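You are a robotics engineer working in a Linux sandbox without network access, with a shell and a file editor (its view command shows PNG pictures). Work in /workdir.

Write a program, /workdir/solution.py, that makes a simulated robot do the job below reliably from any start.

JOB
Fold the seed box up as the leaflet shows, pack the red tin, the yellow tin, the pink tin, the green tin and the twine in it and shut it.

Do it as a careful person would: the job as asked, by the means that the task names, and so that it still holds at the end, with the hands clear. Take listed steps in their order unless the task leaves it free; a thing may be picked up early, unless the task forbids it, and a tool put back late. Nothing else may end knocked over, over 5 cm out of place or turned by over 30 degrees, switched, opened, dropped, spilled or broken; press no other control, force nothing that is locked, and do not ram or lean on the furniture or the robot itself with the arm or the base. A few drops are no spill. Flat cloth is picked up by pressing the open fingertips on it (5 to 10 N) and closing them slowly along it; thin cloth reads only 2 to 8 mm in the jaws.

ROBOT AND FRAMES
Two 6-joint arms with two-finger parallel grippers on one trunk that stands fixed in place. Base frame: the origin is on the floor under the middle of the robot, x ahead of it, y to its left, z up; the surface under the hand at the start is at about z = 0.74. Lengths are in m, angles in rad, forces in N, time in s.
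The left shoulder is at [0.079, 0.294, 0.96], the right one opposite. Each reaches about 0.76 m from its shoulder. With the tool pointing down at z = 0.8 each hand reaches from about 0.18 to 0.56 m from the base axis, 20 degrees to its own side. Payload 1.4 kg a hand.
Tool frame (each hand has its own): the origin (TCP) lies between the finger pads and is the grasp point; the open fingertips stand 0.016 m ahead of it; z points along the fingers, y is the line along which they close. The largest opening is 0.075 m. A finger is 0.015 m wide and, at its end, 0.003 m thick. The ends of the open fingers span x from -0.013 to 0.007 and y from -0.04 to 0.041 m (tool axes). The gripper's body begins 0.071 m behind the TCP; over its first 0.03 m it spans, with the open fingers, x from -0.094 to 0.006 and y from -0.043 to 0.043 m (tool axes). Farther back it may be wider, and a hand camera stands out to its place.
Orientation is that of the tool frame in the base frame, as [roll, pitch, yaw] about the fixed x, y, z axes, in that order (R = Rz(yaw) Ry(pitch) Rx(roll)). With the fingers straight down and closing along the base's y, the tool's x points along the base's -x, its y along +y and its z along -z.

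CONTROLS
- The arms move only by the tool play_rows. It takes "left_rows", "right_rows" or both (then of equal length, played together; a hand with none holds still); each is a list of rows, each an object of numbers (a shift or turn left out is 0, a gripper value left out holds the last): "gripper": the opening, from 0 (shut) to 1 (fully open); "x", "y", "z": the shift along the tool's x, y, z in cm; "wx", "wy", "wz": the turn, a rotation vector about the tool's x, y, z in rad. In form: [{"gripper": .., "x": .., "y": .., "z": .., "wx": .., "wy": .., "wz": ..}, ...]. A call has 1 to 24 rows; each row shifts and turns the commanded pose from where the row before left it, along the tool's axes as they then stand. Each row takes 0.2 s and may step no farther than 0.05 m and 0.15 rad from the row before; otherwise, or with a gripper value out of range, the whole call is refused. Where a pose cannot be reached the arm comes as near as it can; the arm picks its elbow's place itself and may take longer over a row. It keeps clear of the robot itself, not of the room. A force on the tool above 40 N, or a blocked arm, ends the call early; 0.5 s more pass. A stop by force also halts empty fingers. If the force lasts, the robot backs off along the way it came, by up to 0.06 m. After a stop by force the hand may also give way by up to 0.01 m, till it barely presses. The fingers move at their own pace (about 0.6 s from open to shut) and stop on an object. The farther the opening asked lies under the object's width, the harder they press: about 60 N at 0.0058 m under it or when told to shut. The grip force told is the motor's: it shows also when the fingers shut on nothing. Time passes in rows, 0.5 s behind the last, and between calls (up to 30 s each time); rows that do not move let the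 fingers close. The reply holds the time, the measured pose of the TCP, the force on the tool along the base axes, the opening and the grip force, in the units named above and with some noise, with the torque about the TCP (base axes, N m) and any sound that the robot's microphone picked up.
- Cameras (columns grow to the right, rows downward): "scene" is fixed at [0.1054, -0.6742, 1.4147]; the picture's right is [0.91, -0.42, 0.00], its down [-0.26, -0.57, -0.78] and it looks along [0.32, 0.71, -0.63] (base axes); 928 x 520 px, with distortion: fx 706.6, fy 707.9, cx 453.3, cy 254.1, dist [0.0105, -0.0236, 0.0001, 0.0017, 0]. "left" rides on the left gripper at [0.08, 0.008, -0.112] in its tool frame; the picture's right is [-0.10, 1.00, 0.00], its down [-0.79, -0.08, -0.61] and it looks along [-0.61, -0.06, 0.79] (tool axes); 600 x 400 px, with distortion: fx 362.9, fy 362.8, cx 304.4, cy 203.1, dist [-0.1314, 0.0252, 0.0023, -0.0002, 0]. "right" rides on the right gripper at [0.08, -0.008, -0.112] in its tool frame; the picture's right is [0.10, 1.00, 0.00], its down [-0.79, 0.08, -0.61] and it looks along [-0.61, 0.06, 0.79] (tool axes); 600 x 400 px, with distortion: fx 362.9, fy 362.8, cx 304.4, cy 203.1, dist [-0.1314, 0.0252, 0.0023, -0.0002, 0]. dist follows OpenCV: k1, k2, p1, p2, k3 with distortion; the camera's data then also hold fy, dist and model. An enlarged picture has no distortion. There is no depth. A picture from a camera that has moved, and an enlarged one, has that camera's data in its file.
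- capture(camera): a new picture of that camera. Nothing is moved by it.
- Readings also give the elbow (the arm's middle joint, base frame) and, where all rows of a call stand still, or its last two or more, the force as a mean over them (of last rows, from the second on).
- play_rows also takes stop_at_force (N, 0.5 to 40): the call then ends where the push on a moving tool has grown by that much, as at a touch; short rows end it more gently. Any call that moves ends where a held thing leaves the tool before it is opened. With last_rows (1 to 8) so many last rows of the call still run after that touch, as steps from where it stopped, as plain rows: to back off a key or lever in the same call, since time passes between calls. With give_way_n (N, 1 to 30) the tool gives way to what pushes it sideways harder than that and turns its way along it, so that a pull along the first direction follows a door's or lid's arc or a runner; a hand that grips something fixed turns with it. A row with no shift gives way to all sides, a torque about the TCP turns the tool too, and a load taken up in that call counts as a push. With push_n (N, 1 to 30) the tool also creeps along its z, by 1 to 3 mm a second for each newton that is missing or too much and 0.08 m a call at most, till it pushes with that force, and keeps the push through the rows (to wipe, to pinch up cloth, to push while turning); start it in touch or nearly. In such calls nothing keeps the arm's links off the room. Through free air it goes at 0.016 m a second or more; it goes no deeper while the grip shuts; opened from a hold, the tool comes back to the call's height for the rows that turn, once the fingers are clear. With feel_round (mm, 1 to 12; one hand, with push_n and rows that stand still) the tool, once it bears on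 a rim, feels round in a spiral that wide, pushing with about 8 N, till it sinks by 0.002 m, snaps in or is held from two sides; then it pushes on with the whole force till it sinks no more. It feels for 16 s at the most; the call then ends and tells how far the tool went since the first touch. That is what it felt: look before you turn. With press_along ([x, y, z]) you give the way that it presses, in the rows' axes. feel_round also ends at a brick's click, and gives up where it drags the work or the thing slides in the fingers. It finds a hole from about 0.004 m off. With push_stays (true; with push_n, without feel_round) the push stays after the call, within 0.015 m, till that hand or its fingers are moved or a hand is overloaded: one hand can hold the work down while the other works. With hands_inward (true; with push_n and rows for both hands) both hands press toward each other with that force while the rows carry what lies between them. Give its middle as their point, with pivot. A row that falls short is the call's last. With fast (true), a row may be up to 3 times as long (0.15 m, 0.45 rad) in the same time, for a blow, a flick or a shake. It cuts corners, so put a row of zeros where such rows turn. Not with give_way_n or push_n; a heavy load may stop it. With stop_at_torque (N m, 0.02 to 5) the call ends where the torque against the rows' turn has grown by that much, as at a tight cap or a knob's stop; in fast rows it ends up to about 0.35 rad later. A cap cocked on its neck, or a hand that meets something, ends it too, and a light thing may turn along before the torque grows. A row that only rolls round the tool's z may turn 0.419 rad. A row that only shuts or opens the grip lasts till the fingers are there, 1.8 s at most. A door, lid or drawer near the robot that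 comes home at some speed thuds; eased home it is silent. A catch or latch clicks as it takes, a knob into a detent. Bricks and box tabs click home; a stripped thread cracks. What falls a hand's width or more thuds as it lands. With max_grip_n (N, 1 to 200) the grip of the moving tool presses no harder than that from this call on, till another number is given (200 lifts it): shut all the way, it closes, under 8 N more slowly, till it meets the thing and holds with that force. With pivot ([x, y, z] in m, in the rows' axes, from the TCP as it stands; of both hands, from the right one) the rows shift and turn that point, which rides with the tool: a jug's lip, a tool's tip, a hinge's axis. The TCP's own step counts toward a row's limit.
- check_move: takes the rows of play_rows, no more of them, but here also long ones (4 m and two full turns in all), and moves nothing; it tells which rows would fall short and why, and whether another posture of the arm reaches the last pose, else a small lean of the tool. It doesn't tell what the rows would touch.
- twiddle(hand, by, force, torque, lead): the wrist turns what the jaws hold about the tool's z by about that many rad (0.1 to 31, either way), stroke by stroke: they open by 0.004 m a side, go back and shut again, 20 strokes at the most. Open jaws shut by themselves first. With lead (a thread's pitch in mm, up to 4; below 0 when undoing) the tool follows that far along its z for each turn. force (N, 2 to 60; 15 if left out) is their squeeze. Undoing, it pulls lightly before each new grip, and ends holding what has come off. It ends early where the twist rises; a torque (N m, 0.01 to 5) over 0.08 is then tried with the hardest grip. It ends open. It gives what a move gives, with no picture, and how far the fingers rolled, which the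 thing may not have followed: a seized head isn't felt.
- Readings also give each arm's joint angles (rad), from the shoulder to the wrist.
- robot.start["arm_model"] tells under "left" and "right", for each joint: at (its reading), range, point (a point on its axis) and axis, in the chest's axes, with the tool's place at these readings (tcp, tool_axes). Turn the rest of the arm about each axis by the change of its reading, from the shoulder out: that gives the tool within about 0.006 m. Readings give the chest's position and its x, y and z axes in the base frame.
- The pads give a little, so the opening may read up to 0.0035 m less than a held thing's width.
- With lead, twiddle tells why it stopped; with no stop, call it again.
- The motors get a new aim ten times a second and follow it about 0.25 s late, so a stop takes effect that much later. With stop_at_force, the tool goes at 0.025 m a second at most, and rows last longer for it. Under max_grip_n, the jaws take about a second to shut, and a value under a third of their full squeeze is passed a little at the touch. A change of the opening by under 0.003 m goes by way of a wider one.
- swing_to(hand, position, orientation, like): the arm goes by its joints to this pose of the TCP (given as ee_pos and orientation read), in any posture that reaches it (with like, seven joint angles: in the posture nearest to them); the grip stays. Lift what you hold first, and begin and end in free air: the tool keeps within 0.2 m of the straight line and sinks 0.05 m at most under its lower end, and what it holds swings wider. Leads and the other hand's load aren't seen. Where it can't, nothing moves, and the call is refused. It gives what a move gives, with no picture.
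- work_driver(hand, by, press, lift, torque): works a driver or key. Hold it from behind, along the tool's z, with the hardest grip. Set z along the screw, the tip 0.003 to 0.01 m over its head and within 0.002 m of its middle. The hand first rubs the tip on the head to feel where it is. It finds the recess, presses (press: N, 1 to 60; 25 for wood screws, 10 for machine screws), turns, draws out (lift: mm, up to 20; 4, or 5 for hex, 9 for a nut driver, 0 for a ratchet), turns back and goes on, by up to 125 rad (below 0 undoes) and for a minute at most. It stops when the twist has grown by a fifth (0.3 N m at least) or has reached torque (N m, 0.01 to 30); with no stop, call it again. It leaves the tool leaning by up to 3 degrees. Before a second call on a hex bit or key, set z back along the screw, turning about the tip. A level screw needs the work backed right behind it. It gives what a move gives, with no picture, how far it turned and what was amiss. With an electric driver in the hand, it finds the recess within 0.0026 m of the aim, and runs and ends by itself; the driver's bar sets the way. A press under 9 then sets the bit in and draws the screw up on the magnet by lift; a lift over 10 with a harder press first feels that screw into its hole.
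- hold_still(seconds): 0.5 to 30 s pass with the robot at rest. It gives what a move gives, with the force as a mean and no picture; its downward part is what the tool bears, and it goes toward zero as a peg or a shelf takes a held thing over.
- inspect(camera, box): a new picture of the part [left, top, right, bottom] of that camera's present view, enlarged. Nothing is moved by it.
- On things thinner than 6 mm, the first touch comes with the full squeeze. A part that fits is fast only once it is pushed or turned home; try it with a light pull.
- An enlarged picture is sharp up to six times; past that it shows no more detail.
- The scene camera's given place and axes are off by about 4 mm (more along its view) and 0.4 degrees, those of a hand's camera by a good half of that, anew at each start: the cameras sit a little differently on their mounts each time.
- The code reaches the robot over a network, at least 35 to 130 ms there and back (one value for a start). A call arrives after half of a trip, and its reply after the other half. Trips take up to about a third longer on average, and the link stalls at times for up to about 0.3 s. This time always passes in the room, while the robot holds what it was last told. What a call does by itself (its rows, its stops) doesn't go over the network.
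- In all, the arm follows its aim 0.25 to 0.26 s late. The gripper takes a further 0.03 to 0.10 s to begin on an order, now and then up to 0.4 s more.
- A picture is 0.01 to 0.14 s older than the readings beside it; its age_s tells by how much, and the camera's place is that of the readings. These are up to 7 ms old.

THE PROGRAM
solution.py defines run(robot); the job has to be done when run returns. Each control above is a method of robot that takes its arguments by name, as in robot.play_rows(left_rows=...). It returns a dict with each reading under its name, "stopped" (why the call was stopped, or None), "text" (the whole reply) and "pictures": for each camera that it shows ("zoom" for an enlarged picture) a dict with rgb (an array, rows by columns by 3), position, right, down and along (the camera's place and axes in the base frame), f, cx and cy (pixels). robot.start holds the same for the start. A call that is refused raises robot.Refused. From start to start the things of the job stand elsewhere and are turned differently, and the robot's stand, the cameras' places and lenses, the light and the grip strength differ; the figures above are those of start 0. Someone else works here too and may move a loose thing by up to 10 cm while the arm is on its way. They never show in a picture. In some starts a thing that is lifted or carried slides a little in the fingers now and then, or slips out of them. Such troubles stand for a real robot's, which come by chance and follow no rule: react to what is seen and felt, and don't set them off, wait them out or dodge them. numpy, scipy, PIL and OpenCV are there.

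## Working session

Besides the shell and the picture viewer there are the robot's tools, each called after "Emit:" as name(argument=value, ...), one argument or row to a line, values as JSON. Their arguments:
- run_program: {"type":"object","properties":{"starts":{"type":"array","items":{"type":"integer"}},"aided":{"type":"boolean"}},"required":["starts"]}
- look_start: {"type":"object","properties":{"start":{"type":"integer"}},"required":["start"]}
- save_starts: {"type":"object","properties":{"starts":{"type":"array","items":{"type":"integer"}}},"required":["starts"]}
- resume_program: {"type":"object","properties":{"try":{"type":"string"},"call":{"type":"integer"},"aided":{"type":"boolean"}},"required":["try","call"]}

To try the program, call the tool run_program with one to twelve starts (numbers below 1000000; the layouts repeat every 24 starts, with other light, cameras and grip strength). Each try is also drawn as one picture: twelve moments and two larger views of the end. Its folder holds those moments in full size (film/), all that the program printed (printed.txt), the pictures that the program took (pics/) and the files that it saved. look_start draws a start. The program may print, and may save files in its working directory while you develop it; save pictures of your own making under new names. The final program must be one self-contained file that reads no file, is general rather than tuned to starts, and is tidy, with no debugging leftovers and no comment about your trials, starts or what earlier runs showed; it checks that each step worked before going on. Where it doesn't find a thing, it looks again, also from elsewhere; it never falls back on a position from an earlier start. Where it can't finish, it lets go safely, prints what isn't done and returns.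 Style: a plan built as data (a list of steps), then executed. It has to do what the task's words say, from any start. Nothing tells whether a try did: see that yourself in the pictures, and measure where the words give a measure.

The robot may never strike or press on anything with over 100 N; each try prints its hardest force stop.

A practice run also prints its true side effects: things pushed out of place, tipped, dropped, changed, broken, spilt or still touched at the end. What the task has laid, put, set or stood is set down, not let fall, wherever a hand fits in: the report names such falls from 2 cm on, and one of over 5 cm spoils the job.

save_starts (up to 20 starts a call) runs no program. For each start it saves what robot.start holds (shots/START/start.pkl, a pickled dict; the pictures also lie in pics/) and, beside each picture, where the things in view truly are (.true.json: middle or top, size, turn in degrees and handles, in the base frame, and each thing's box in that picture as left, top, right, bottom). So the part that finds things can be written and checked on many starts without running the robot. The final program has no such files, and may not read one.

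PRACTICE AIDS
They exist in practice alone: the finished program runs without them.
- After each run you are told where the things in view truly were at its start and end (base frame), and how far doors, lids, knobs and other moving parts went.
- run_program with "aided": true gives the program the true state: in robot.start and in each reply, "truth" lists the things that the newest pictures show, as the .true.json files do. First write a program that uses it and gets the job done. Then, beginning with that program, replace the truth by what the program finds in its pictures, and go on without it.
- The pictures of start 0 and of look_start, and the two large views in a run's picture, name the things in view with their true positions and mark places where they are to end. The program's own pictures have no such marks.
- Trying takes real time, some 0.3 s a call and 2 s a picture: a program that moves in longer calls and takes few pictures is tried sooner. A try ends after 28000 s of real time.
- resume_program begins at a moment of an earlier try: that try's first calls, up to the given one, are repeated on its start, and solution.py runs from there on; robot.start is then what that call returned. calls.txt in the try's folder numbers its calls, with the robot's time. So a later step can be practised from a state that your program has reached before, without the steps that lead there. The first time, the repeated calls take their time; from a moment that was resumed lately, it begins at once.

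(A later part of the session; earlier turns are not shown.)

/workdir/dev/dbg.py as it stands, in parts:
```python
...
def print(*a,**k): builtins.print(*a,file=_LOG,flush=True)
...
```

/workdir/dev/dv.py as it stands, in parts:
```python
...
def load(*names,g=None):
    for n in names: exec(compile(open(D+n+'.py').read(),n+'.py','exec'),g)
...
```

```bash
cd /workdir; cat dev/flat.py dev/e8.py dev/dv.py dev/mon.py dev/fake.py
```

```text
from scipy import ndimage as ndi
from scipy.optimize import least_squares


def make_marks():
    """Points on the flat blank's dark lines (creases, slits, slots) and on its outline, with their normals."""
    lines = [((-30, 76.6), (30, 76.6)), ((-84, -271), (84, -271))] + [((-90, v), (90, v)) for v in (-127.8, -76.6, 127.8, 134.2)]
    half = [((96.5, -70), (96.5, 70)), ((92.5, -138), (92.5, -262)), ((103, 73.3), (143, 73.3)), ((103, -73.3), (143, -73.3)),
            ((98.5, 80), (98.5, 125)), ((98.5, -80), (98.5, -125)), ((38, 70.2), (70, 70.2))]
    spans = [(np.array(a) / 1000, np.array(b) / 1000, False) for a, b in lines + half + [mirrored(line) for line in half]]
    outlines = [(1000 * panel[3]).astype(np.float32) for panel in PANELS.values()]
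    for *_, outline in PANELS.values():
        for a, b in zip(outline, np.roll(outline, -1, 0)):
            beside = 1000 * (a + b) / 2 + 5 * unit(b - a)[::-1] * [1, -1]
            if np.linalg.norm(b - a) > 0.012 and all(cv2.pointPolygonTest(o, tuple(beside), False) < 0 for o in outlines):
                spans.append((a, b, True))
    marks = []
    for a, b, rim in spans:
        n, d = max(1, int(np.linalg.norm(b - a) / 0.008)), unit(b - a)
        marks += [[*(a + t * (b - a)), CARD / 2, d[1], -d[0], 0, rim] for t in (np.arange(n) + 0.5) / n]
    marks = np.array(marks)
    return marks[:, :3], marks[:, 3:6], marks[:, 6] > 0


MARKS, MARK_NORMALS, ON_RIM = make_marks()


def tones(rgb):
    """Log brightness, log warmth, and whether a pixel may be card or table."""
    log = np.log(rgb.astype(np.float32) + 4)
    light, warmth = log.mean(2), log[..., 0] - log[..., 2]
    bright = light > np.percentile(light, 60) - 0.3
    wooden = (warmth > 0.5 * np.median(warmth[bright])) & (light > np.median(light[bright]) - 0.9)
    wooden = cv2.morphologyEx(wooden.astype(np.uint8), cv2.MORPH_CLOSE, np.ones((7, 7)))
    return np.dstack([light, warmth, cv2.erode(wooden, np.ones((5, 5)))]).astype(np.float32)


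def sample(view, image, points):
    pixels = view.project(points).astype(np.float32).reshape(len(points), -1, 2)
    found = cv2.remap(image, pixels[..., 0], pixels[..., 1], cv2.INTER_LINEAR)
    return found.reshape(points.shape[:-1] + image.shape[2:])


def search_blank(view):
    """The place of the flat blank that fits the picture best, from anywhere on the table."""
    cell, corner = 0.002, np.array([-0.25, -0.65])
    x, y = np.meshgrid(corner[0] + cell * np.arange(600), corner[1] + cell * np.arange(750), indexing='ij')
    light, warmth, wooden = np.moveaxis(sample(view, tones(view.rgb), np.dstack([x, y, 0 * x + TABLE + CARD])), 2, 0)
    wooden = ndi.minimum_filter(wooden, 5) > 0.99
    xx, xy, yy = (ndi.gaussian_filter(light, 1.0, order=o) / 0.015 for o in ((2, 0), (1, 1), (0, 2)))
    gx, gy = (ndi.gaussian_filter(warmth, 1.0, order=o) / 0.03 for o in ((1, 0), (0, 1)))
    square = np.abs(MARK_NORMALS).max(1) > 0.99
    kinds, kind_of = np.unique(np.c_[np.where(ON_RIM[:, None], MARK_NORMALS, np.abs(MARK_NORMALS)), ON_RIM][square].round(),
                               axis=0, return_inverse=True)
    best = (-np.inf, None)
    for yaw in np.radians(np.arange(-60, 61, 2.5)):
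        maps = []
        for *normal, rim in kinds:
            a, b, _ = rz(yaw) @ normal
            response = -(a * gx + b * gy) if rim else a * a * xx + 2 * a * b * xy + b * b * yy
            maps.append(cv2.blur(cv2.dilate(np.tanh(response).astype(np.float32), np.ones((4, 4))) - 0.3, (3, 3)) * wooden)
        cells = np.round(MARKS[square] @ rz(yaw).T / cell).astype(int)
        score = sum(maps[k][200 + i:420 + i, 200 + j:550 + j] for k, (i, j, _) in zip(kind_of.ravel(), cells))
        if score.max() > best[0]:
            where = corner + cell * (np.array(np.unravel_index(score.argmax(), score.shape)) + 200)
            best = (score.max(), box_frame(*where, yaw))
    return best[1]


def mark_responses(view, image, box, span):
    """How much the picture looks like each mark, at offsets across the mark."""
    step, pad = 0.0005, 12
    offsets = step * np.arange(-int(span / step) - pad, int(span / step) + pad + 1)
    along = np.cross(UP, MARK_NORMALS)[:, None, None] * np.linspace(-0.004, 0.004, 9)[:, None]
    strips = sample(view, image, apply(box, MARKS[:, None, None] + offsets[:, None, None] * MARK_NORMALS[:, None, None] + along))
    seen = ndi.minimum_filter1d(strips[..., 2].min(2), 13, axis=1) > 0.99
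    ridge = ndi.gaussian_filter1d(strips[..., 0].mean(2), 3, axis=1, order=2) * 750
    edge = -ndi.gaussian_filter1d(strips[..., 1].mean(2), 2, axis=1, order=1) * 80
    return offsets[pad:-pad], (np.tanh(np.where(ON_RIM[:, None], edge, ridge)) * seen)[:, pad:-pad], seen[:, len(offsets) // 2]


def nearest_peaks(offsets, response, reach):
    """For each row the offset and height of the best peak near zero."""
    inner, before, after = response[:, 1:-1], response[:, :-2], response[:, 2:]
    peaks = np.where((inner >= before) & (inner >= after), inner, 0) * np.exp(-0.5 * (offsets[1:-1] / reach) ** 2)
    at = np.arange(len(response)), peaks.argmax(1)
    a, b, c = before[at], inner[at], after[at]
    shift = np.clip(0.5 * (a - c) / np.minimum(a - 2 * b + c, -1e-6), -1, 1)
    return offsets[1:-1][at[1]] + shift * (offsets[1] - offsets[0]), np.where(peaks[at] > 0.02, b, 0)


def nudged(T, x):
    return T @ pose(from_rotvec(x[3:]), x[:3])


def place_camera(view, box):
    """The camera's pose in the flat blank's frame and its covariance, or None where the picture does not fit."""
    image, view = tones(view.rgb), copy.copy(view)
    offsets, response, _ = mark_responses(view, image, box, 0.05)
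    response = ndi.gaussian_filter1d(ndi.maximum_filter1d(response, 7, axis=1), 2, axis=1)
    pivot = apply(inverse(box), view.on_level([[300, 100]], MID)[0])
    shifts = np.arange(-0.03, 0.031, 0.002)
    trials = np.stack(np.meshgrid(shifts, shifts, np.radians(np.arange(-7, 7.1))), -1).reshape(-1, 3)
    across = trials[:, :2] @ MARK_NORMALS[:, :2].T + trials[:, 2:] * np.cross(MARKS - pivot, MARK_NORMALS)[:, 2]
    index = np.clip(np.round((across - offsets[0]) / 0.0005).astype(int), 0, len(offsets) - 1)
    du, dv, turn = trials[response[np.arange(len(MARKS)), index].sum(1).argmax()]
    first = inverse(pose(rz(turn), pivot - rz(turn) @ pivot + [du, dv, 0])) @ inverse(box) @ view.T
    x, prior = np.zeros(6), np.diag([0.02 ** -2] * 3 + [0.1 ** -2] * 3)
    for reach in (0.006, 0.004, 0.003, 0.002, 0.002, 0.0015, 0.0015):
        view.T = box @ nudged(first, x)
        offsets, response, seen = mark_responses(view, image, box, 0.012)
        found, height = nearest_peaks(offsets, response, 1.5 * reach)
        used = height > 0.3
        if used.sum() < 30:
            return None
        rays = view.rays(view.project(apply(box, MARKS[used] + found[used, None] * MARK_NORMALS[used]))) @ view.T[:3, :3]

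        def misses(x):
            T = nudged(first, x)
            d = rays @ T[:3, :3].T
            return np.sum((T[:3, 3] + d * ((CARD / 2 - T[2, 3]) / d[:, 2:]) - MARKS[used]) * MARK_NORMALS[used], 1)
        for _ in range(4):
            miss = misses(x)
            J = np.array([(misses(x + 1e-5 * d) - miss) / 1e-5 for d in np.eye(6)]).T
            weight = height[used] / (1 + (2 * miss / reach) ** 2) ** 2 / 0.001 ** 2
            information = J.T @ (J * weight[:, None]) + prior
            x = x - np.linalg.solve(information, J.T @ (weight * miss) + prior @ x)
    fitting = np.sum(np.abs(miss) < 0.001)
    if DEV: print('  place_camera', fitting, used.sum(), seen.sum())
    if fitting < max(40, 0.5 * seen.sum(), 0.62 * used.sum()):
        return None
    return nudged(first, x), np.linalg.inv(information)


def camera_pose(hand, q, side, lens_mount, error):
    return nudged(true_pose(hand, q, side, error) @ lens_mount, error[11:])


def calibrate(shots, boxes):
    """Fits both arms' errors and the blank's places to the camera poses found over the flat blank."""
    roots = [np.linalg.cholesky(np.linalg.inv(0.5 * shot['spread'] + np.diag([0.0005] * 3 + [0.003] * 3) ** 2)).T for shot in shots]

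    def unpack(x):
        return dict(zip(HANDS, x[:34].reshape(2, 17) * ERROR_SPREAD)), [moved(B, d / 100) for B, d in zip(boxes, x[34:].reshape(-1, 3))]

    def misses(x):
        errors, places = unpack(x)
        parts = [x[:34], x[34:] * (GAUGE if DEV else 0.01)]
        for shot, root in zip(shots, roots):
            gap = inverse(camera_pose(*shot['posture'], errors[shot['posture'][0]])) @ places[shot['box']] @ shot['camera']
            parts.append(root @ np.r_[gap[:3, 3], rotvec(gap[:3, :3])])
        return np.concatenate(parts)
    x = least_squares(misses, np.zeros(34 + 3 * len(boxes)), loss='soft_l1', f_scale=2, max_nfev=40, ftol=1e-4).x
    if DEV: print('  calibrate', (np.linalg.norm(misses(x)[34 + 3 * len(boxes):].reshape(-1, 6), axis=1)).round(1))
    return unpack(x)
def run(robot):
    H=Hands(robot); n=10 if robot.start['left_ee_pos'][1]>0.18 else 5
    for h in HANDS: H[h].error=np.array(CAL[n,h])
    B=box_frame(.392,.126,np.radians(-19.3)) if n==10 else box_frame(.3577,.0668,np.radians(-7.6))
    def K(u,v,w,yaw,pitch=0,roll=0,f=(0,0,0),pt=(0,0,16),**k):
        R=attitude(yaw,pitch,roll); return Key(B@pose(R,(np.array([u,v,w])-R@np.array(pt))/1000),push=B[:3,:3]@np.array(f,float),**k)
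    L=['left']; S=-1 if n==10 else 1; name='NS' if n==10 else 'FS'
    cs=lambda a:(np.cos(np.radians(a)),np.sin(np.radians(a)))
    def Q(d,w,roll,op,f=0,**k): return K(S*(96.5+d),30,w,-90,0,S*roll,pt=(0,-S*op/2,16),f=(0,0,-f),**k)
    M=lambda *k,**o:H.move({'left':list(k)},**o)
    r0=51.5
    H.move({'right':[Key(at_tip(attitude(0),[.3,-.4,.95]),by_joints=True)],'left':[Q(-18,100,-3,75,grip=0.075,by_joints=True)]})
    F,N=14,24
    for k in range(2):
        M(Q(-18,20,-3,75),Q(-18,6,-3,75,speed=.04)); H.settle(L)
        M(Q(-18,1.5,-2.5,75,speed=.015),Q(-18,1.5,-2.5,75,f=3,rest=1),Q(-18,1.5,-2.5,75,f=10))
        M(Q(-18,1.5,-2.5,70,f=10,grip=0,rest=4),max_grip_n=4); rep(H,B,'pinch',L)
        op=H['left'].width*1000; d=r0-op
        M(Q(d,1.5,1,op,f=N,speed=.04))
        M(Q(d,1.5,1,op,f=N,rest=1),Q(d,1.5,34,op,f=N,speed=.07),max_grip_n=F); rep(H,B,'rolled',L)
        op=H['left'].width*1000
        M(Q(d,1.5,34,op,f=6),Q(d,1.5,34,75,f=4,grip=.075,rest=1),max_grip_n=200); rep(H,B,'opened',L)
        M(Q(-16,5,0,75)); rep(H,B,'back',L); snap(H,B,'left')
        if ang(H,name)>6: break
    else: return
    M(Q(-16,1.5,0,75,speed=.015),Q(-16,1.5,0,75,f=3),Q(-16,1.5,0,75,f=12))
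    M(Q(-14,1.5,0,66,f=15,grip=0,rest=3),max_grip_n=10); rep(H,B,'pinch2',L)
    for b in (12,24):
        M(Q(-8,1.5,b,H['left'].width*1000,f=15,speed=.07)); rep(H,B,f'roll {b}',L)
    for b in (24,16,8,0):
        M(Q(-3,1.5,b,H['left'].width*1000*.8,f=12,speed=.07,rest=1),max_grip_n=30); rep(H,B,f'deroll {b}',L)
    M(Q(-1.5,1.5,0,3,f=5,rest=2)); rep(H,B,'gripped',L); snap(H,B,'left')
    def G(a,r=22,f=3,op=3,**k):
        c,s=cs(a); return K(S*(96.5+r*c),30,r*s,-90,0,S*(a-90),f=(0,0,-f),**k)
    for top in ((120,135,145,152) if n==5 else (120,130)):
        M(G(90,8,f=0,grip=.012),G(90,30,f=0),G(90,30,f=0,grip=0,rest=3),max_grip_n=40); rep(H,B,'regrip',L)
        M(G(top,30,speed=.1,rest=1)); rep(H,B,f'lean {top}',L); print('   true lean',np.degrees(np.arcsin((B[:3,:3].T@H['left'].T[:3,2])[0])).round(1)); snap(H,B)
        M(G(85,30,speed=.1),G(90,30,f=0,grip=.05,rest=1),max_grip_n=200); rep(H,B,'released',L)
    snap(H,B,'left')
import sys,os,json,pickle,glob
D='/workdir/dev/'
def load(*names,g=None):
    for n in names: exec(compile(open(D+n+'.py').read(),n+'.py','exec'),g)
load('kin','cam',g=globals())
from PIL import Image
np.set_printoptions(precision=4,suppress=True,linewidth=170)
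def pic(path):
    d=json.load(open(path[:-4]+'.json')); d['rgb']=np.array(Image.open(path).convert('RGB')); return d
def start(i): return pickle.load(open(f'/workdir/shots/{i}/start.pkl','rb'))
def truth(i):
    T={}
    for c in ['scene','left','right']:
        for t in json.load(open(f'/workdir/shots/{i}/pics/000_{c}.true.json'))['things']: T[t['name']]=t
    return T
def ortho(v,T,x0,x1,y0,y1,res,z=0.0):
    xs=np.arange(x1,x0,-res); ys=np.arange(y1,y0,-res)
    P=np.stack(np.broadcast_arrays(xs[:,None],ys[None,:],z),-1)
    uv=v.project(apply(T,P)).astype(np.float32)
    return cv2.remap(v.rgb,uv[...,0],uv[...,1],cv2.INTER_CUBIC)
def montage(ims,cols,path,size=None):
    if size: ims=[cv2.resize(i,size,interpolation=cv2.INTER_AREA) for i in ims]
    h=max(i.shape[0] for i in ims); w=max(i.shape[1] for i in ims)
    rows=(len(ims)+cols-1)//cols; M=np.zeros((rows*h,cols*w,3),np.uint8)
    for k,i in enumerate(ims): M[(k//cols)*h:(k//cols)*h+i.shape[0],(k%cols)*w:(k%cols)*w+i.shape[1]]=i
    Image.fromarray(M).save(path)
def scatter(series,w=320,h=240,title=''):
    im=np.full((h,w,3),255,np.uint8); X=np.concatenate([s[0] for s in series]); Y=np.concatenate([s[1] for s in series])
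    x0,x1,y0,y1=X.min(),X.max()+1e-9,Y.min(),Y.max()+1e-9
    f=lambda x,y:(int(10+(x-x0)/(x1-x0)*(w-20)),int(h-10-(y-y0)/(y1-y0)*(h-30)))
    cv2.line(im,f(x0,0),f(x1,0),(180,180,180)); cv2.line(im,f(0,y0),f(0,y1),(180,180,180))
    for s,c in zip(series,[(255,0,0),(0,0,255),(0,150,0),(200,120,0),(0,0,0),(150,0,150)]*5):
        for x,y in zip(*s): cv2.circle(im,f(x,y),2,c,-1)
    cv2.putText(im,f'{title} x {x0:.3g}..{x1:.3g} y {y0:.3g}..{y1:.3g}',(3,12),0,0.4,(0,0,0)); cv2.rectangle(im,(0,0),(w-1,h-1),(0,0,0))
    return im
import sys; sys.path.insert(0,'/workdir/dev')
from dv import *
run=sys.argv[1]; pat=sys.argv[2] if len(sys.argv)>2 else ''; a=int(sys.argv[3]) if len(sys.argv)>3 else 0; b=int(sys.argv[4]) if len(sys.argv)>4 else 99; cols=int(sys.argv[5]) if len(sys.argv)>5 else 3
fs=[f for f in sorted(glob.glob(f'/workdir/runs/{run}/pics/*.png')) if pat in os.path.basename(f) and not os.path.basename(f).startswith('000')][a:b]
ims=[]; W=1500//cols
for f in fs:
    im=np.array(Image.open(f).convert('RGB')); im=cv2.resize(im,(W,int(W*im.shape[0]/im.shape[1])),interpolation=cv2.INTER_AREA); cv2.putText(im,os.path.basename(f)[:-4],(3,14),0,0.5,(255,0,0),1); ims.append(im)
montage(ims,cols,'/tmp/a.png'); print(len(fs))
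import sys; sys.path.insert(0,'/workdir/dev')
import dv, numpy as np
from dv import *
class Fake:
    """Moves exactly as told; for catching slips of the pen and poses out of reach."""
    Refused=type('Refused',(Exception,),{})
    def __init__(s,i):
        s.start=dv.start(i); s.start['truth']=list(dv.truth(i).values()); s.r=dict(s.start); s.n=0
        s.T={h:pose(Rot.from_euler('xyz',s.r[h+'_orientation']).as_matrix(),s.r[h+'_ee_pos']) for h in HANDS}
    def play_rows(s,**k):
        s.r=dict(s.r); s.n+=1
        for h in HANDS:
            for row in k.get(h+'_rows',[]):
                s.T[h]=s.T[h]@pose(from_rotvec([row.get(a,0) for a in('wx','wy','wz')]),[row.get(a,0)/100 for a in 'xyz'])
                if 'gripper' in row: s.r[h+'_gripper_width']=row['gripper']*.075
            s.r[h+'_ee_pos']=s.T[h][:3,3].tolist(); s.r[h+'_orientation']=Rot.from_matrix(s.T[h][:3,:3]).as_euler('xyz').tolist()
        s.r['time_s']+=0.6+0.2*max(len(k.get(h+'_rows',[])) for h in HANDS); return s.r
    def hold_still(s,seconds): return s.r
    def capture(s,camera): return dict(pictures=s.start['pictures'])
    def inspect(s,camera,box): return dict(pictures={'zoom':s.start['pictures'][camera]})
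if __name__=='__main__':
    os.chdir('/tmp'); g={}; exec(compile(open('/workdir/solution.py').read(),'solution.py','exec'),g)
    for i in sys.argv[1:]:
        f=Fake(int(i)); g['run'](f); print('time',f.r['time_s'],'calls',f.n); os.system('grep -a !! /tmp/log.txt | head -20')
```

View /workdir/start0/pics/000_scene.png

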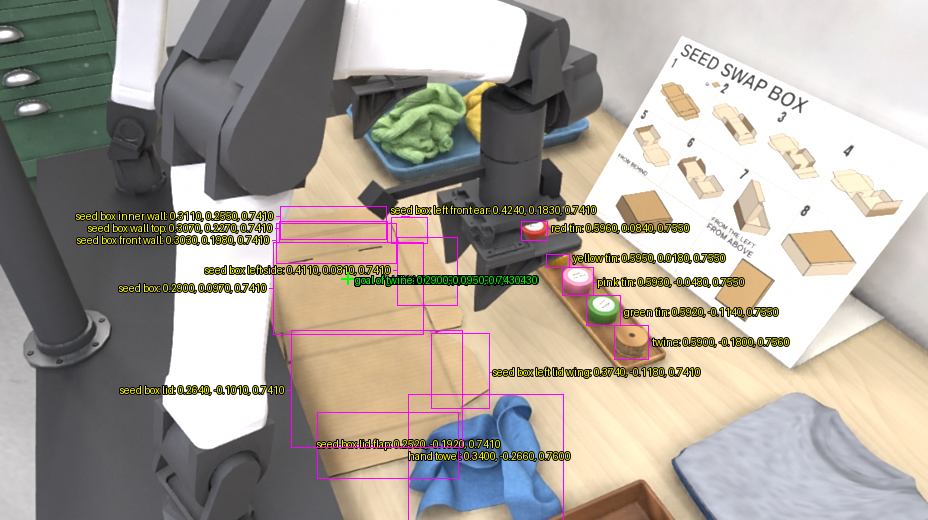

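```bash
cd /workdir; ls runs/002_start0 runs/002_start0/pics runs/003_start0/pics runs/010_start5/pics; cat dev/e7.py; dev/lg 010 5; python3 - <<'E'
import json
d=json.load(open('/workdir/shots/0/pics/000_scene.true.json'))
for t in d['things']: print(t)
E
```

```text
runs/002_start0:
calls.txt
film
film.png
pics
printed.txt
solution.py

runs/002_start0/pics:
000_left.json
000_left.png
000_right.json
000_right.png
000_scene.json
000_scene.png
001_zoom.json
001_zoom.png
002_zoom.json
002_zoom.png
003_zoom.json
003_zoom.png
004_zoom.json
004_zoom.png
005_zoom.json
005_zoom.png
006_zoom.json
006_zoom.png

runs/003_start0/pics:
000_left.json
000_left.png
000_right.json
000_right.png
000_scene.json
000_scene.png
010_left.json
010_left.png
021_left.json
021_left.png
022_scene.json
022_scene.png

runs/010_start5/pics:
000_left.json
000_left.png
000_right.json
000_right.png
000_scene.json
000_scene.png
012_left.json
012_left.png
022_left.json
022_left.png
026_left.json
026_left.png
035_left.json
035_left.png
039_left.json
039_left.png
052_left.json
052_left.png
056_left.json
056_left.png
072_left.json
072_left.png
078_left.json
078_left.png
def run(robot):
    H=Hands(robot); n=10 if robot.start['left_ee_pos'][1]>0.18 else 5
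    for h in HANDS: H[h].error=np.array(CAL[n,h])
    B=box_frame(.392,.126,np.radians(-19.3)) if n==10 else box_frame(.3577,.0668,np.radians(-7.6))
    def K(u,v,w,yaw,pitch=0,roll=0,f=(0,0,0),pt=(0,0,16),**k):
        R=attitude(yaw,pitch,roll); return Key(B@pose(R,(np.array([u,v,w])-R@np.array(pt))/1000),push=B[:3,:3]@np.array(f,float),**k)
    L=['left']; S=-1 if n==10 else 1; name='NS' if n==10 else 'FS'
    cs=lambda a:(np.cos(np.radians(a)),np.sin(np.radians(a)))
    def P(d,w,lean=0,f=(0,0),op=75,**k): return K(S*(96.5+d),30,w,-90,0,S*lean,pt=(0,S*op/2,16),f=(S*f[0],0,f[1]),**k)
    def Q(d,w,roll,op,f=0,**k): return K(S*(96.5+d),30,w,-90,0,S*roll,pt=(0,-S*op/2,16),f=(0,0,-f),**k)
    hold=(10*S,-66); r0=51.5
    H.move({'right':[K(*hold,60,0,0,35,grip=0,by_joints=True),K(*hold,8,0,0,35),K(*hold,1.5,0,0,35,speed=0.03),K(*hold,1.5,0,0,35,f=(0,0,-20),rest=1)],'left':[Q(-18,100,-3,75,grip=0.075,by_joints=True)]})
    F,N=15,25
    for k in range(2):
        H.move({'left':[Q(-18,20,-3,75),Q(-18,8,-3,75,speed=.04)]}); H.settle(L)
        H.move({'left':[Q(-18,1.5,-2.5,75,f=10,speed=.02,rest=1)]})
        H.move({'left':[Q(-18,1.5,-2.5,70,f=10,grip=0,rest=4)]},max_grip_n=F); rep(H,B,'pinch',L)
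        op=H['left'].width*1000; d=r0-op
        H.move({'left':[Q(d,1.5,1,op,f=N,speed=.04),Q(d,1.5,26,op,f=N,speed=.08)]}); rep(H,B,'rolled',L)
        H.move({'left':[Q(d,1.5,26,op,f=4,grip=.075,rest=2)]},max_grip_n=200); rep(H,B,'opened',L)
        H.move({'left':[Q(-12,3,0,75)]}); rep(H,B,'back',L); snap(H,B,'left')
        if ang(H,name)>6: break
    else: return
    a0=ang(H,name); h=r0*cs(a0)[1]
    H.move({'left':[P(r0+6,2),P(r0*cs(a0)[0],2,f=(-2,0),speed=.03)]})
    for a in (30,42,55): 
        c,s=cs(a); H.move({'left':[P(r0*c,r0*s-h-2,f=(-5,1.5),speed=.04)]}); rep(H,B,f'edge {a}',L)
    def arc(a,r=38,f=0):
        c,s=cs(a); return P(r*c+1.5*s,r*s-1.5*c,speed=.06,f=(-f*s,f*c))
    f=5
    def go(a):
        nonlocal f
        for k in range(2):
            H.move({'left':[arc(a,f=f)]}); c,s=cs(a); nd=B[:3,:3].T@H['left'].needed(); f=float(np.clip(-S*nd[0]*s+nd[2]*c,0,14))
        rep(H,B,f'to {a} f {f:.1f}',L)
    H.move({'left':[P(14,30,f=(-5,0),speed=.05)]}); rep(H,B,'75',L)
    go(90); snap(H,B,'left'); last=90
    for top in (120,145,170,None):
        H.move({'left':[arc(a) for a in range(last,80,-20)]+[P(35,34,speed=.05),P(58,30,speed=.05)]}); rep(H,B,'released',L); 
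        H.take(robot.hold_still(seconds=4)); print('4s',tr(H.reading)); snap(H,B,'left')
        if top:
            H.move({'left':[P(50,15,speed=.05),P(30,24,f=(-2,0),speed=.05),P(14,30,f=(-4,0),speed=.05)]}); f=5
            for a in list(range(90,top-5,15))+[top]: go(a)
            snap(H,B,'left'); last=top
            if top==170: H.take(robot.hold_still(seconds=6)); rep(H,B,'held',L)
== 5
[12] pinch: L tip [118.6  29.2  -1.8] err [ 5.1 -0.8 -1.8] w 54.1 need [-0.8  0.  -9. ] | FS=1.3 
[13] rolled: L tip [107.9  31.8   4.6] err [-10.3   1.8  -8.8] w 51.1 need [  0.5   0.1 -23.4] | FS=28.3 
[14] opened: L tip [124.3  29.9  18.2] err [ 6.1 -0.1  4.8] w 74.9 need [-0.7 -0.2 -4.5] | FS=7.7 
[16] back: L tip [122.   28.9   1.5] err [-0.  -1.  -1.5] w 74.8 need [-0.1  0.1  0.5] | FS=7.7 
[18] edge 30: L tip [103.1  29.   15.2] err [-0.6 -1.  -1.6] w 74.8 need [-5.   0.2  2. ] | FS=24.6 
[19] edge 42: L tip [97.9 29.4 22.9] err [ 0.6 -0.6 -2.7] w 74.8 need [-5.3  0.1  2.5] | FS=35.1 
[20] edge 55: L tip [89.1 30.  32.7] err [ 0.5  0.  -0.6] w 74.8 need [-5.1 -0.   1.8] | FS=49.5 
[21] 75: L tip [80.9 30.2 35.9] err [7.9 0.2 5.9] w 74.8 need [-5.7 -0.2 -1.6] | FS=59.4 
[23] to 90 f 4.0: L tip [55.7 30.3 40.2] err [-4.8  0.3  2.2] w 74.8 need [-4.   0.1 -1.3] | FS=90.3 
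[25] released: L tip [117.6  31.   28.6] err [ 0.6  1.  -1.4] w 74.8 need [-0.2 -0.2  0.5] | FS=43.8 
4s FS=43.8
[33] to 90 f 4.0: L tip [52.7 30.1 30.2] err [-7.8  0.2 -7.8] w 74.8 need [-4.   0.1  2.7] | FS=96.0 
[35] to 105 f 3.5: L tip [50.3 30.3 29.1] err [-0.4  0.3 -7.9] w 74.8 need [-4.3 -0.1  2.5] | FS=99.8 
[36] to 120 f 2.6: L tip [46.3 30.1 27.6] err [ 5.   0.1 -6.1] w 74.8 need [-4.  -0.3  1.7] | FS=106.7 
[39] released: L tip [118.1  29.6  29.1] err [ 1.1 -0.4 -0.9] w 74.8 need [-0.2  0.   0.4] | FS=56.9 
4s FS=56.9
[48] to 90 f 3.6: L tip [51.4 30.2 30.1] err [-9.1  0.3 -7.9] w 74.8 need [-3.6  0.1  2.7] | box [0.356, 0.068, 0.744] -7.0 tilt 2 back=1.9 FS=99.6 NBE=1.8 
[49] to 105 f 3.0: L tip [50.2 30.5 28.6] err [-0.5  0.5 -8.5] w 74.8 need [-3.9 -0.2  2.8] | box [0.356, 0.068, 0.744] -7.0 tilt 2 back=1.8 FS=100.2 NBE=1.7 
[51] to 120 f 2.1: L tip [48.7 30.8 26.1] err [ 7.4  0.9 -7.6] w 74.8 need [-4.1 -0.5  2.9] | box [0.356, 0.068, 0.743] -7.0 tilt 1 back=0.9 FS=102.1 NBE=1.3 
[52] to 135 f 0.6: L tip [47.7 31.2 22.9] err [14.5  1.3 -5. ] w 74.8 need [-3.9 -0.8  3. ] | FS=102.5 NBE=1.3 
[54] to 145 f 0.2: L tip [48.8 31.4 22.6] err [20.   1.5 -0.5] w 74.8 need [-3.6 -1.   2.3] | FS=100.4 NBE=1.3 
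[57] released: L tip [118.   29.8  27.4] err [ 0.9 -0.2 -2.6] w 74.8 need [-0.3 -0.   0.9] | FS=57.7 NBE=1.3 
4s FS=57.7 NBE=1.3
[66] to 90 f 3.7: L tip [51.4 29.7 28.8] err [-9.1 -0.3 -9.2] w 74.8 need [-3.7  0.2  3.3] | box [0.356, 0.068, 0.744] -7.0 tilt 2 back=2.0 FS=98.2 NBE=1.9 
[67] to 105 f 3.1: L tip [50.8 29.9 27.3] err [ 0.2 -0.1 -9.8] w 74.8 need [-4.1 -0.1  3.4] | box [0.355, 0.068, 0.744] -7.0 tilt 2 back=1.7 FS=98.5 NBE=1.6 
[69] to 120 f 2.0: L tip [48.4 30.6 25.5] err [ 7.   0.6 -8.2] w 74.8 need [-4.1 -0.4  3.2] | box [0.355, 0.068, 0.743] -7.0 tilt 1 back=1.3 FS=101.5 NBE=1.3 
[70] to 135 f 0.5: L tip [48.1 30.8 23.3] err [14.9  0.8 -4.6] w 74.8 need [-3.7 -0.7  3. ] | box [0.355, 0.068, 0.742] -7.0 tilt 1 back=0.6 FS=101.1 NBE=1.3 
[72] to 150 f 0.0: L tip [48.8 30.5 20.9] err [21.9  0.5  0.7] w 74.8 need [-3.7 -0.9  2.2] | FS=98.8 NBE=1.3 
[74] to 170 f 0.9: L tip [50.1 28.2 14.7] err [28.2 -1.7  6.7] w 74.8 need [-4.  -0.7 -0.2] | FS=96.4 NBE=1.3 
[80] held: L tip [50.  28.3 14.7] err [28.1 -1.7  6.7] w 74.8 need [-4.  -0.7 -0.2] | FS=96.4 NBE=1.3 
[84] released: L tip [117.8  30.6  26.6] err [ 0.8  0.6 -3.4] w 74.8 need [-0.4 -0.1  1.2] | FS=57.7 NBE=1.3 
4s FS=57.7 NBE=1.3
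{'name': 'seed box', 'centre': [0.29, 0.097, 0.741], 'size': [0.193, 0.153, 0.003], 'yaw': 173.0, 'tilt': 0, 'foot_top_z': [0.74, 0.743], 'box': [273, 242, 423, 334]}
{'name': 'red tin', 'centre': [0.596, 0.084, 0.755], 'size': [0.043, 0.043, 0.02], 'yaw': -31.0, 'tilt': 0, 'foot_top_z': [0.745, 0.765], 'box': [521, 221, 547, 240]}
{'name': 'seed box inside', 'top': [0.29, 0.095, 0.743], 'size': [0.166, 0.116], 'yaw': 173.0}
{'name': 'yellow tin', 'centre': [0.595, 0.018, 0.755], 'size': [0.043, 0.043, 0.02], 'yaw': -14.0, 'tilt': 0, 'foot_top_z': [0.745, 0.765], 'box': [546, 254, 569, 267]}
{'name': 'pink tin', 'centre': [0.593, -0.048, 0.755], 'size': [0.043, 0.043, 0.02], 'yaw': 3.0, 'tilt': 0, 'foot_top_z': [0.745, 0.765], 'box': [562, 267, 593, 295]}
{'name': 'green tin', 'centre': [0.592, -0.114, 0.755], 'size': [0.043, 0.043, 0.02], 'yaw': 20.0, 'tilt': 0, 'foot_top_z': [0.745, 0.765], 'box': [586, 295, 620, 325]}
{'name': 'twine', 'centre': [0.59, -0.18, 0.756], 'size': [0.04, 0.04, 0.022], 'yaw': -91.0, 'tilt': 0, 'foot_top_z': [0.745, 0.767], 'box': [614, 325, 648, 359]}
{'name': 'hand towel', 'centre': [0.34, -0.266, 0.76], 'corners': [[0.241, -0.297, 0.749], [0.368, -0.364, 0.747], [0.421, -0.216, 0.741], [0.298, -0.21, 0.756]], 'top_z': 0.815, 'box': [408, 394, 563, 523]}
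{'name': 'seed box front wall', 'centre': [0.303, 0.198, 0.741], 'moves': 'turns', 'axis': [0.99, -0.13, 0.0], 'pivot': [0.3, 0.173, 0.741], 'now': -0.0, 'shut_open': [90.0, 0.0], 'box': [276, 223, 396, 263]}
{'name': 'seed box wall top', 'centre': [0.307, 0.227, 0.741], 'moves': 'turns', 'axis': [0.99, -0.13, 0.0], 'pivot': [0.307, 0.224, 0.741], 'now': 0.0, 'shut_open': [90.0, 0.0], 'box': [279, 221, 387, 242]}
{'name': 'seed box left lid wing', 'centre': [0.374, -0.118, 0.741], 'handles': [[0.388, -0.132, 0.741]], 'moves': 'turns', 'axis': [-0.13, -0.99, 0.0], 'pivot': [0.356, -0.113, 0.741], 'now': 0.0, 'shut_open': [90.0, 0.0], 'box': [431, 333, 489, 408]}
{'name': 'seed box inner wall', 'centre': [0.311, 0.255, 0.741], 'handles': [[0.313, 0.272, 0.741]], 'moves': 'turns', 'axis': [0.99, -0.13, 0.0], 'pivot': [0.307, 0.23, 0.741], 'now': 0.0, 'shut_open': [90.0, 0.0], 'box': [280, 206, 386, 239]}
{'name': 'seed box left front ear', 'centre': [0.424, 0.183, 0.741], 'handles': [[0.417, 0.207, 0.741]], 'moves': 'turns', 'axis': [0.99, -0.13, 0.0], 'pivot': [0.421, 0.154, 0.741], 'now': -0.0, 'shut_open': [90.0, 0.0], 'box': [391, 217, 427, 243]}
{'name': 'seed box lid flap', 'centre': [0.252, -0.192, 0.741], 'handles': [[0.251, -0.206, 0.741]], 'moves': 'turns', 'axis': [-0.99, 0.13, 0.0], 'pivot': [0.255, -0.171, 0.741], 'now': 0.0, 'shut_open': [90.0, 0.0], 'box': [317, 412, 458, 478]}
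{'name': 'seed box lid', 'centre': [0.264, -0.101, 0.741], 'moves': 'turns', 'axis': [-0.99, 0.13, 0.0], 'pivot': [0.274, -0.03, 0.741], 'now': -0.0, 'shut_open': [90.0, 0.0], 'box': [291, 330, 462, 447]}
{'name': 'seed box left side', 'centre': [0.411, 0.081, 0.741], 'moves': 'turns', 'axis': [-0.13, -0.99, 0.0], 'pivot': [0.386, 0.085, 0.741], 'now': -0.0, 'shut_open': [90.0, 0.0], 'box': [397, 237, 457, 305]}
```

```bash
cd /workdir; python3 dev/mon.py 002_start0 zoom 0 6 2
```

```text
6
```

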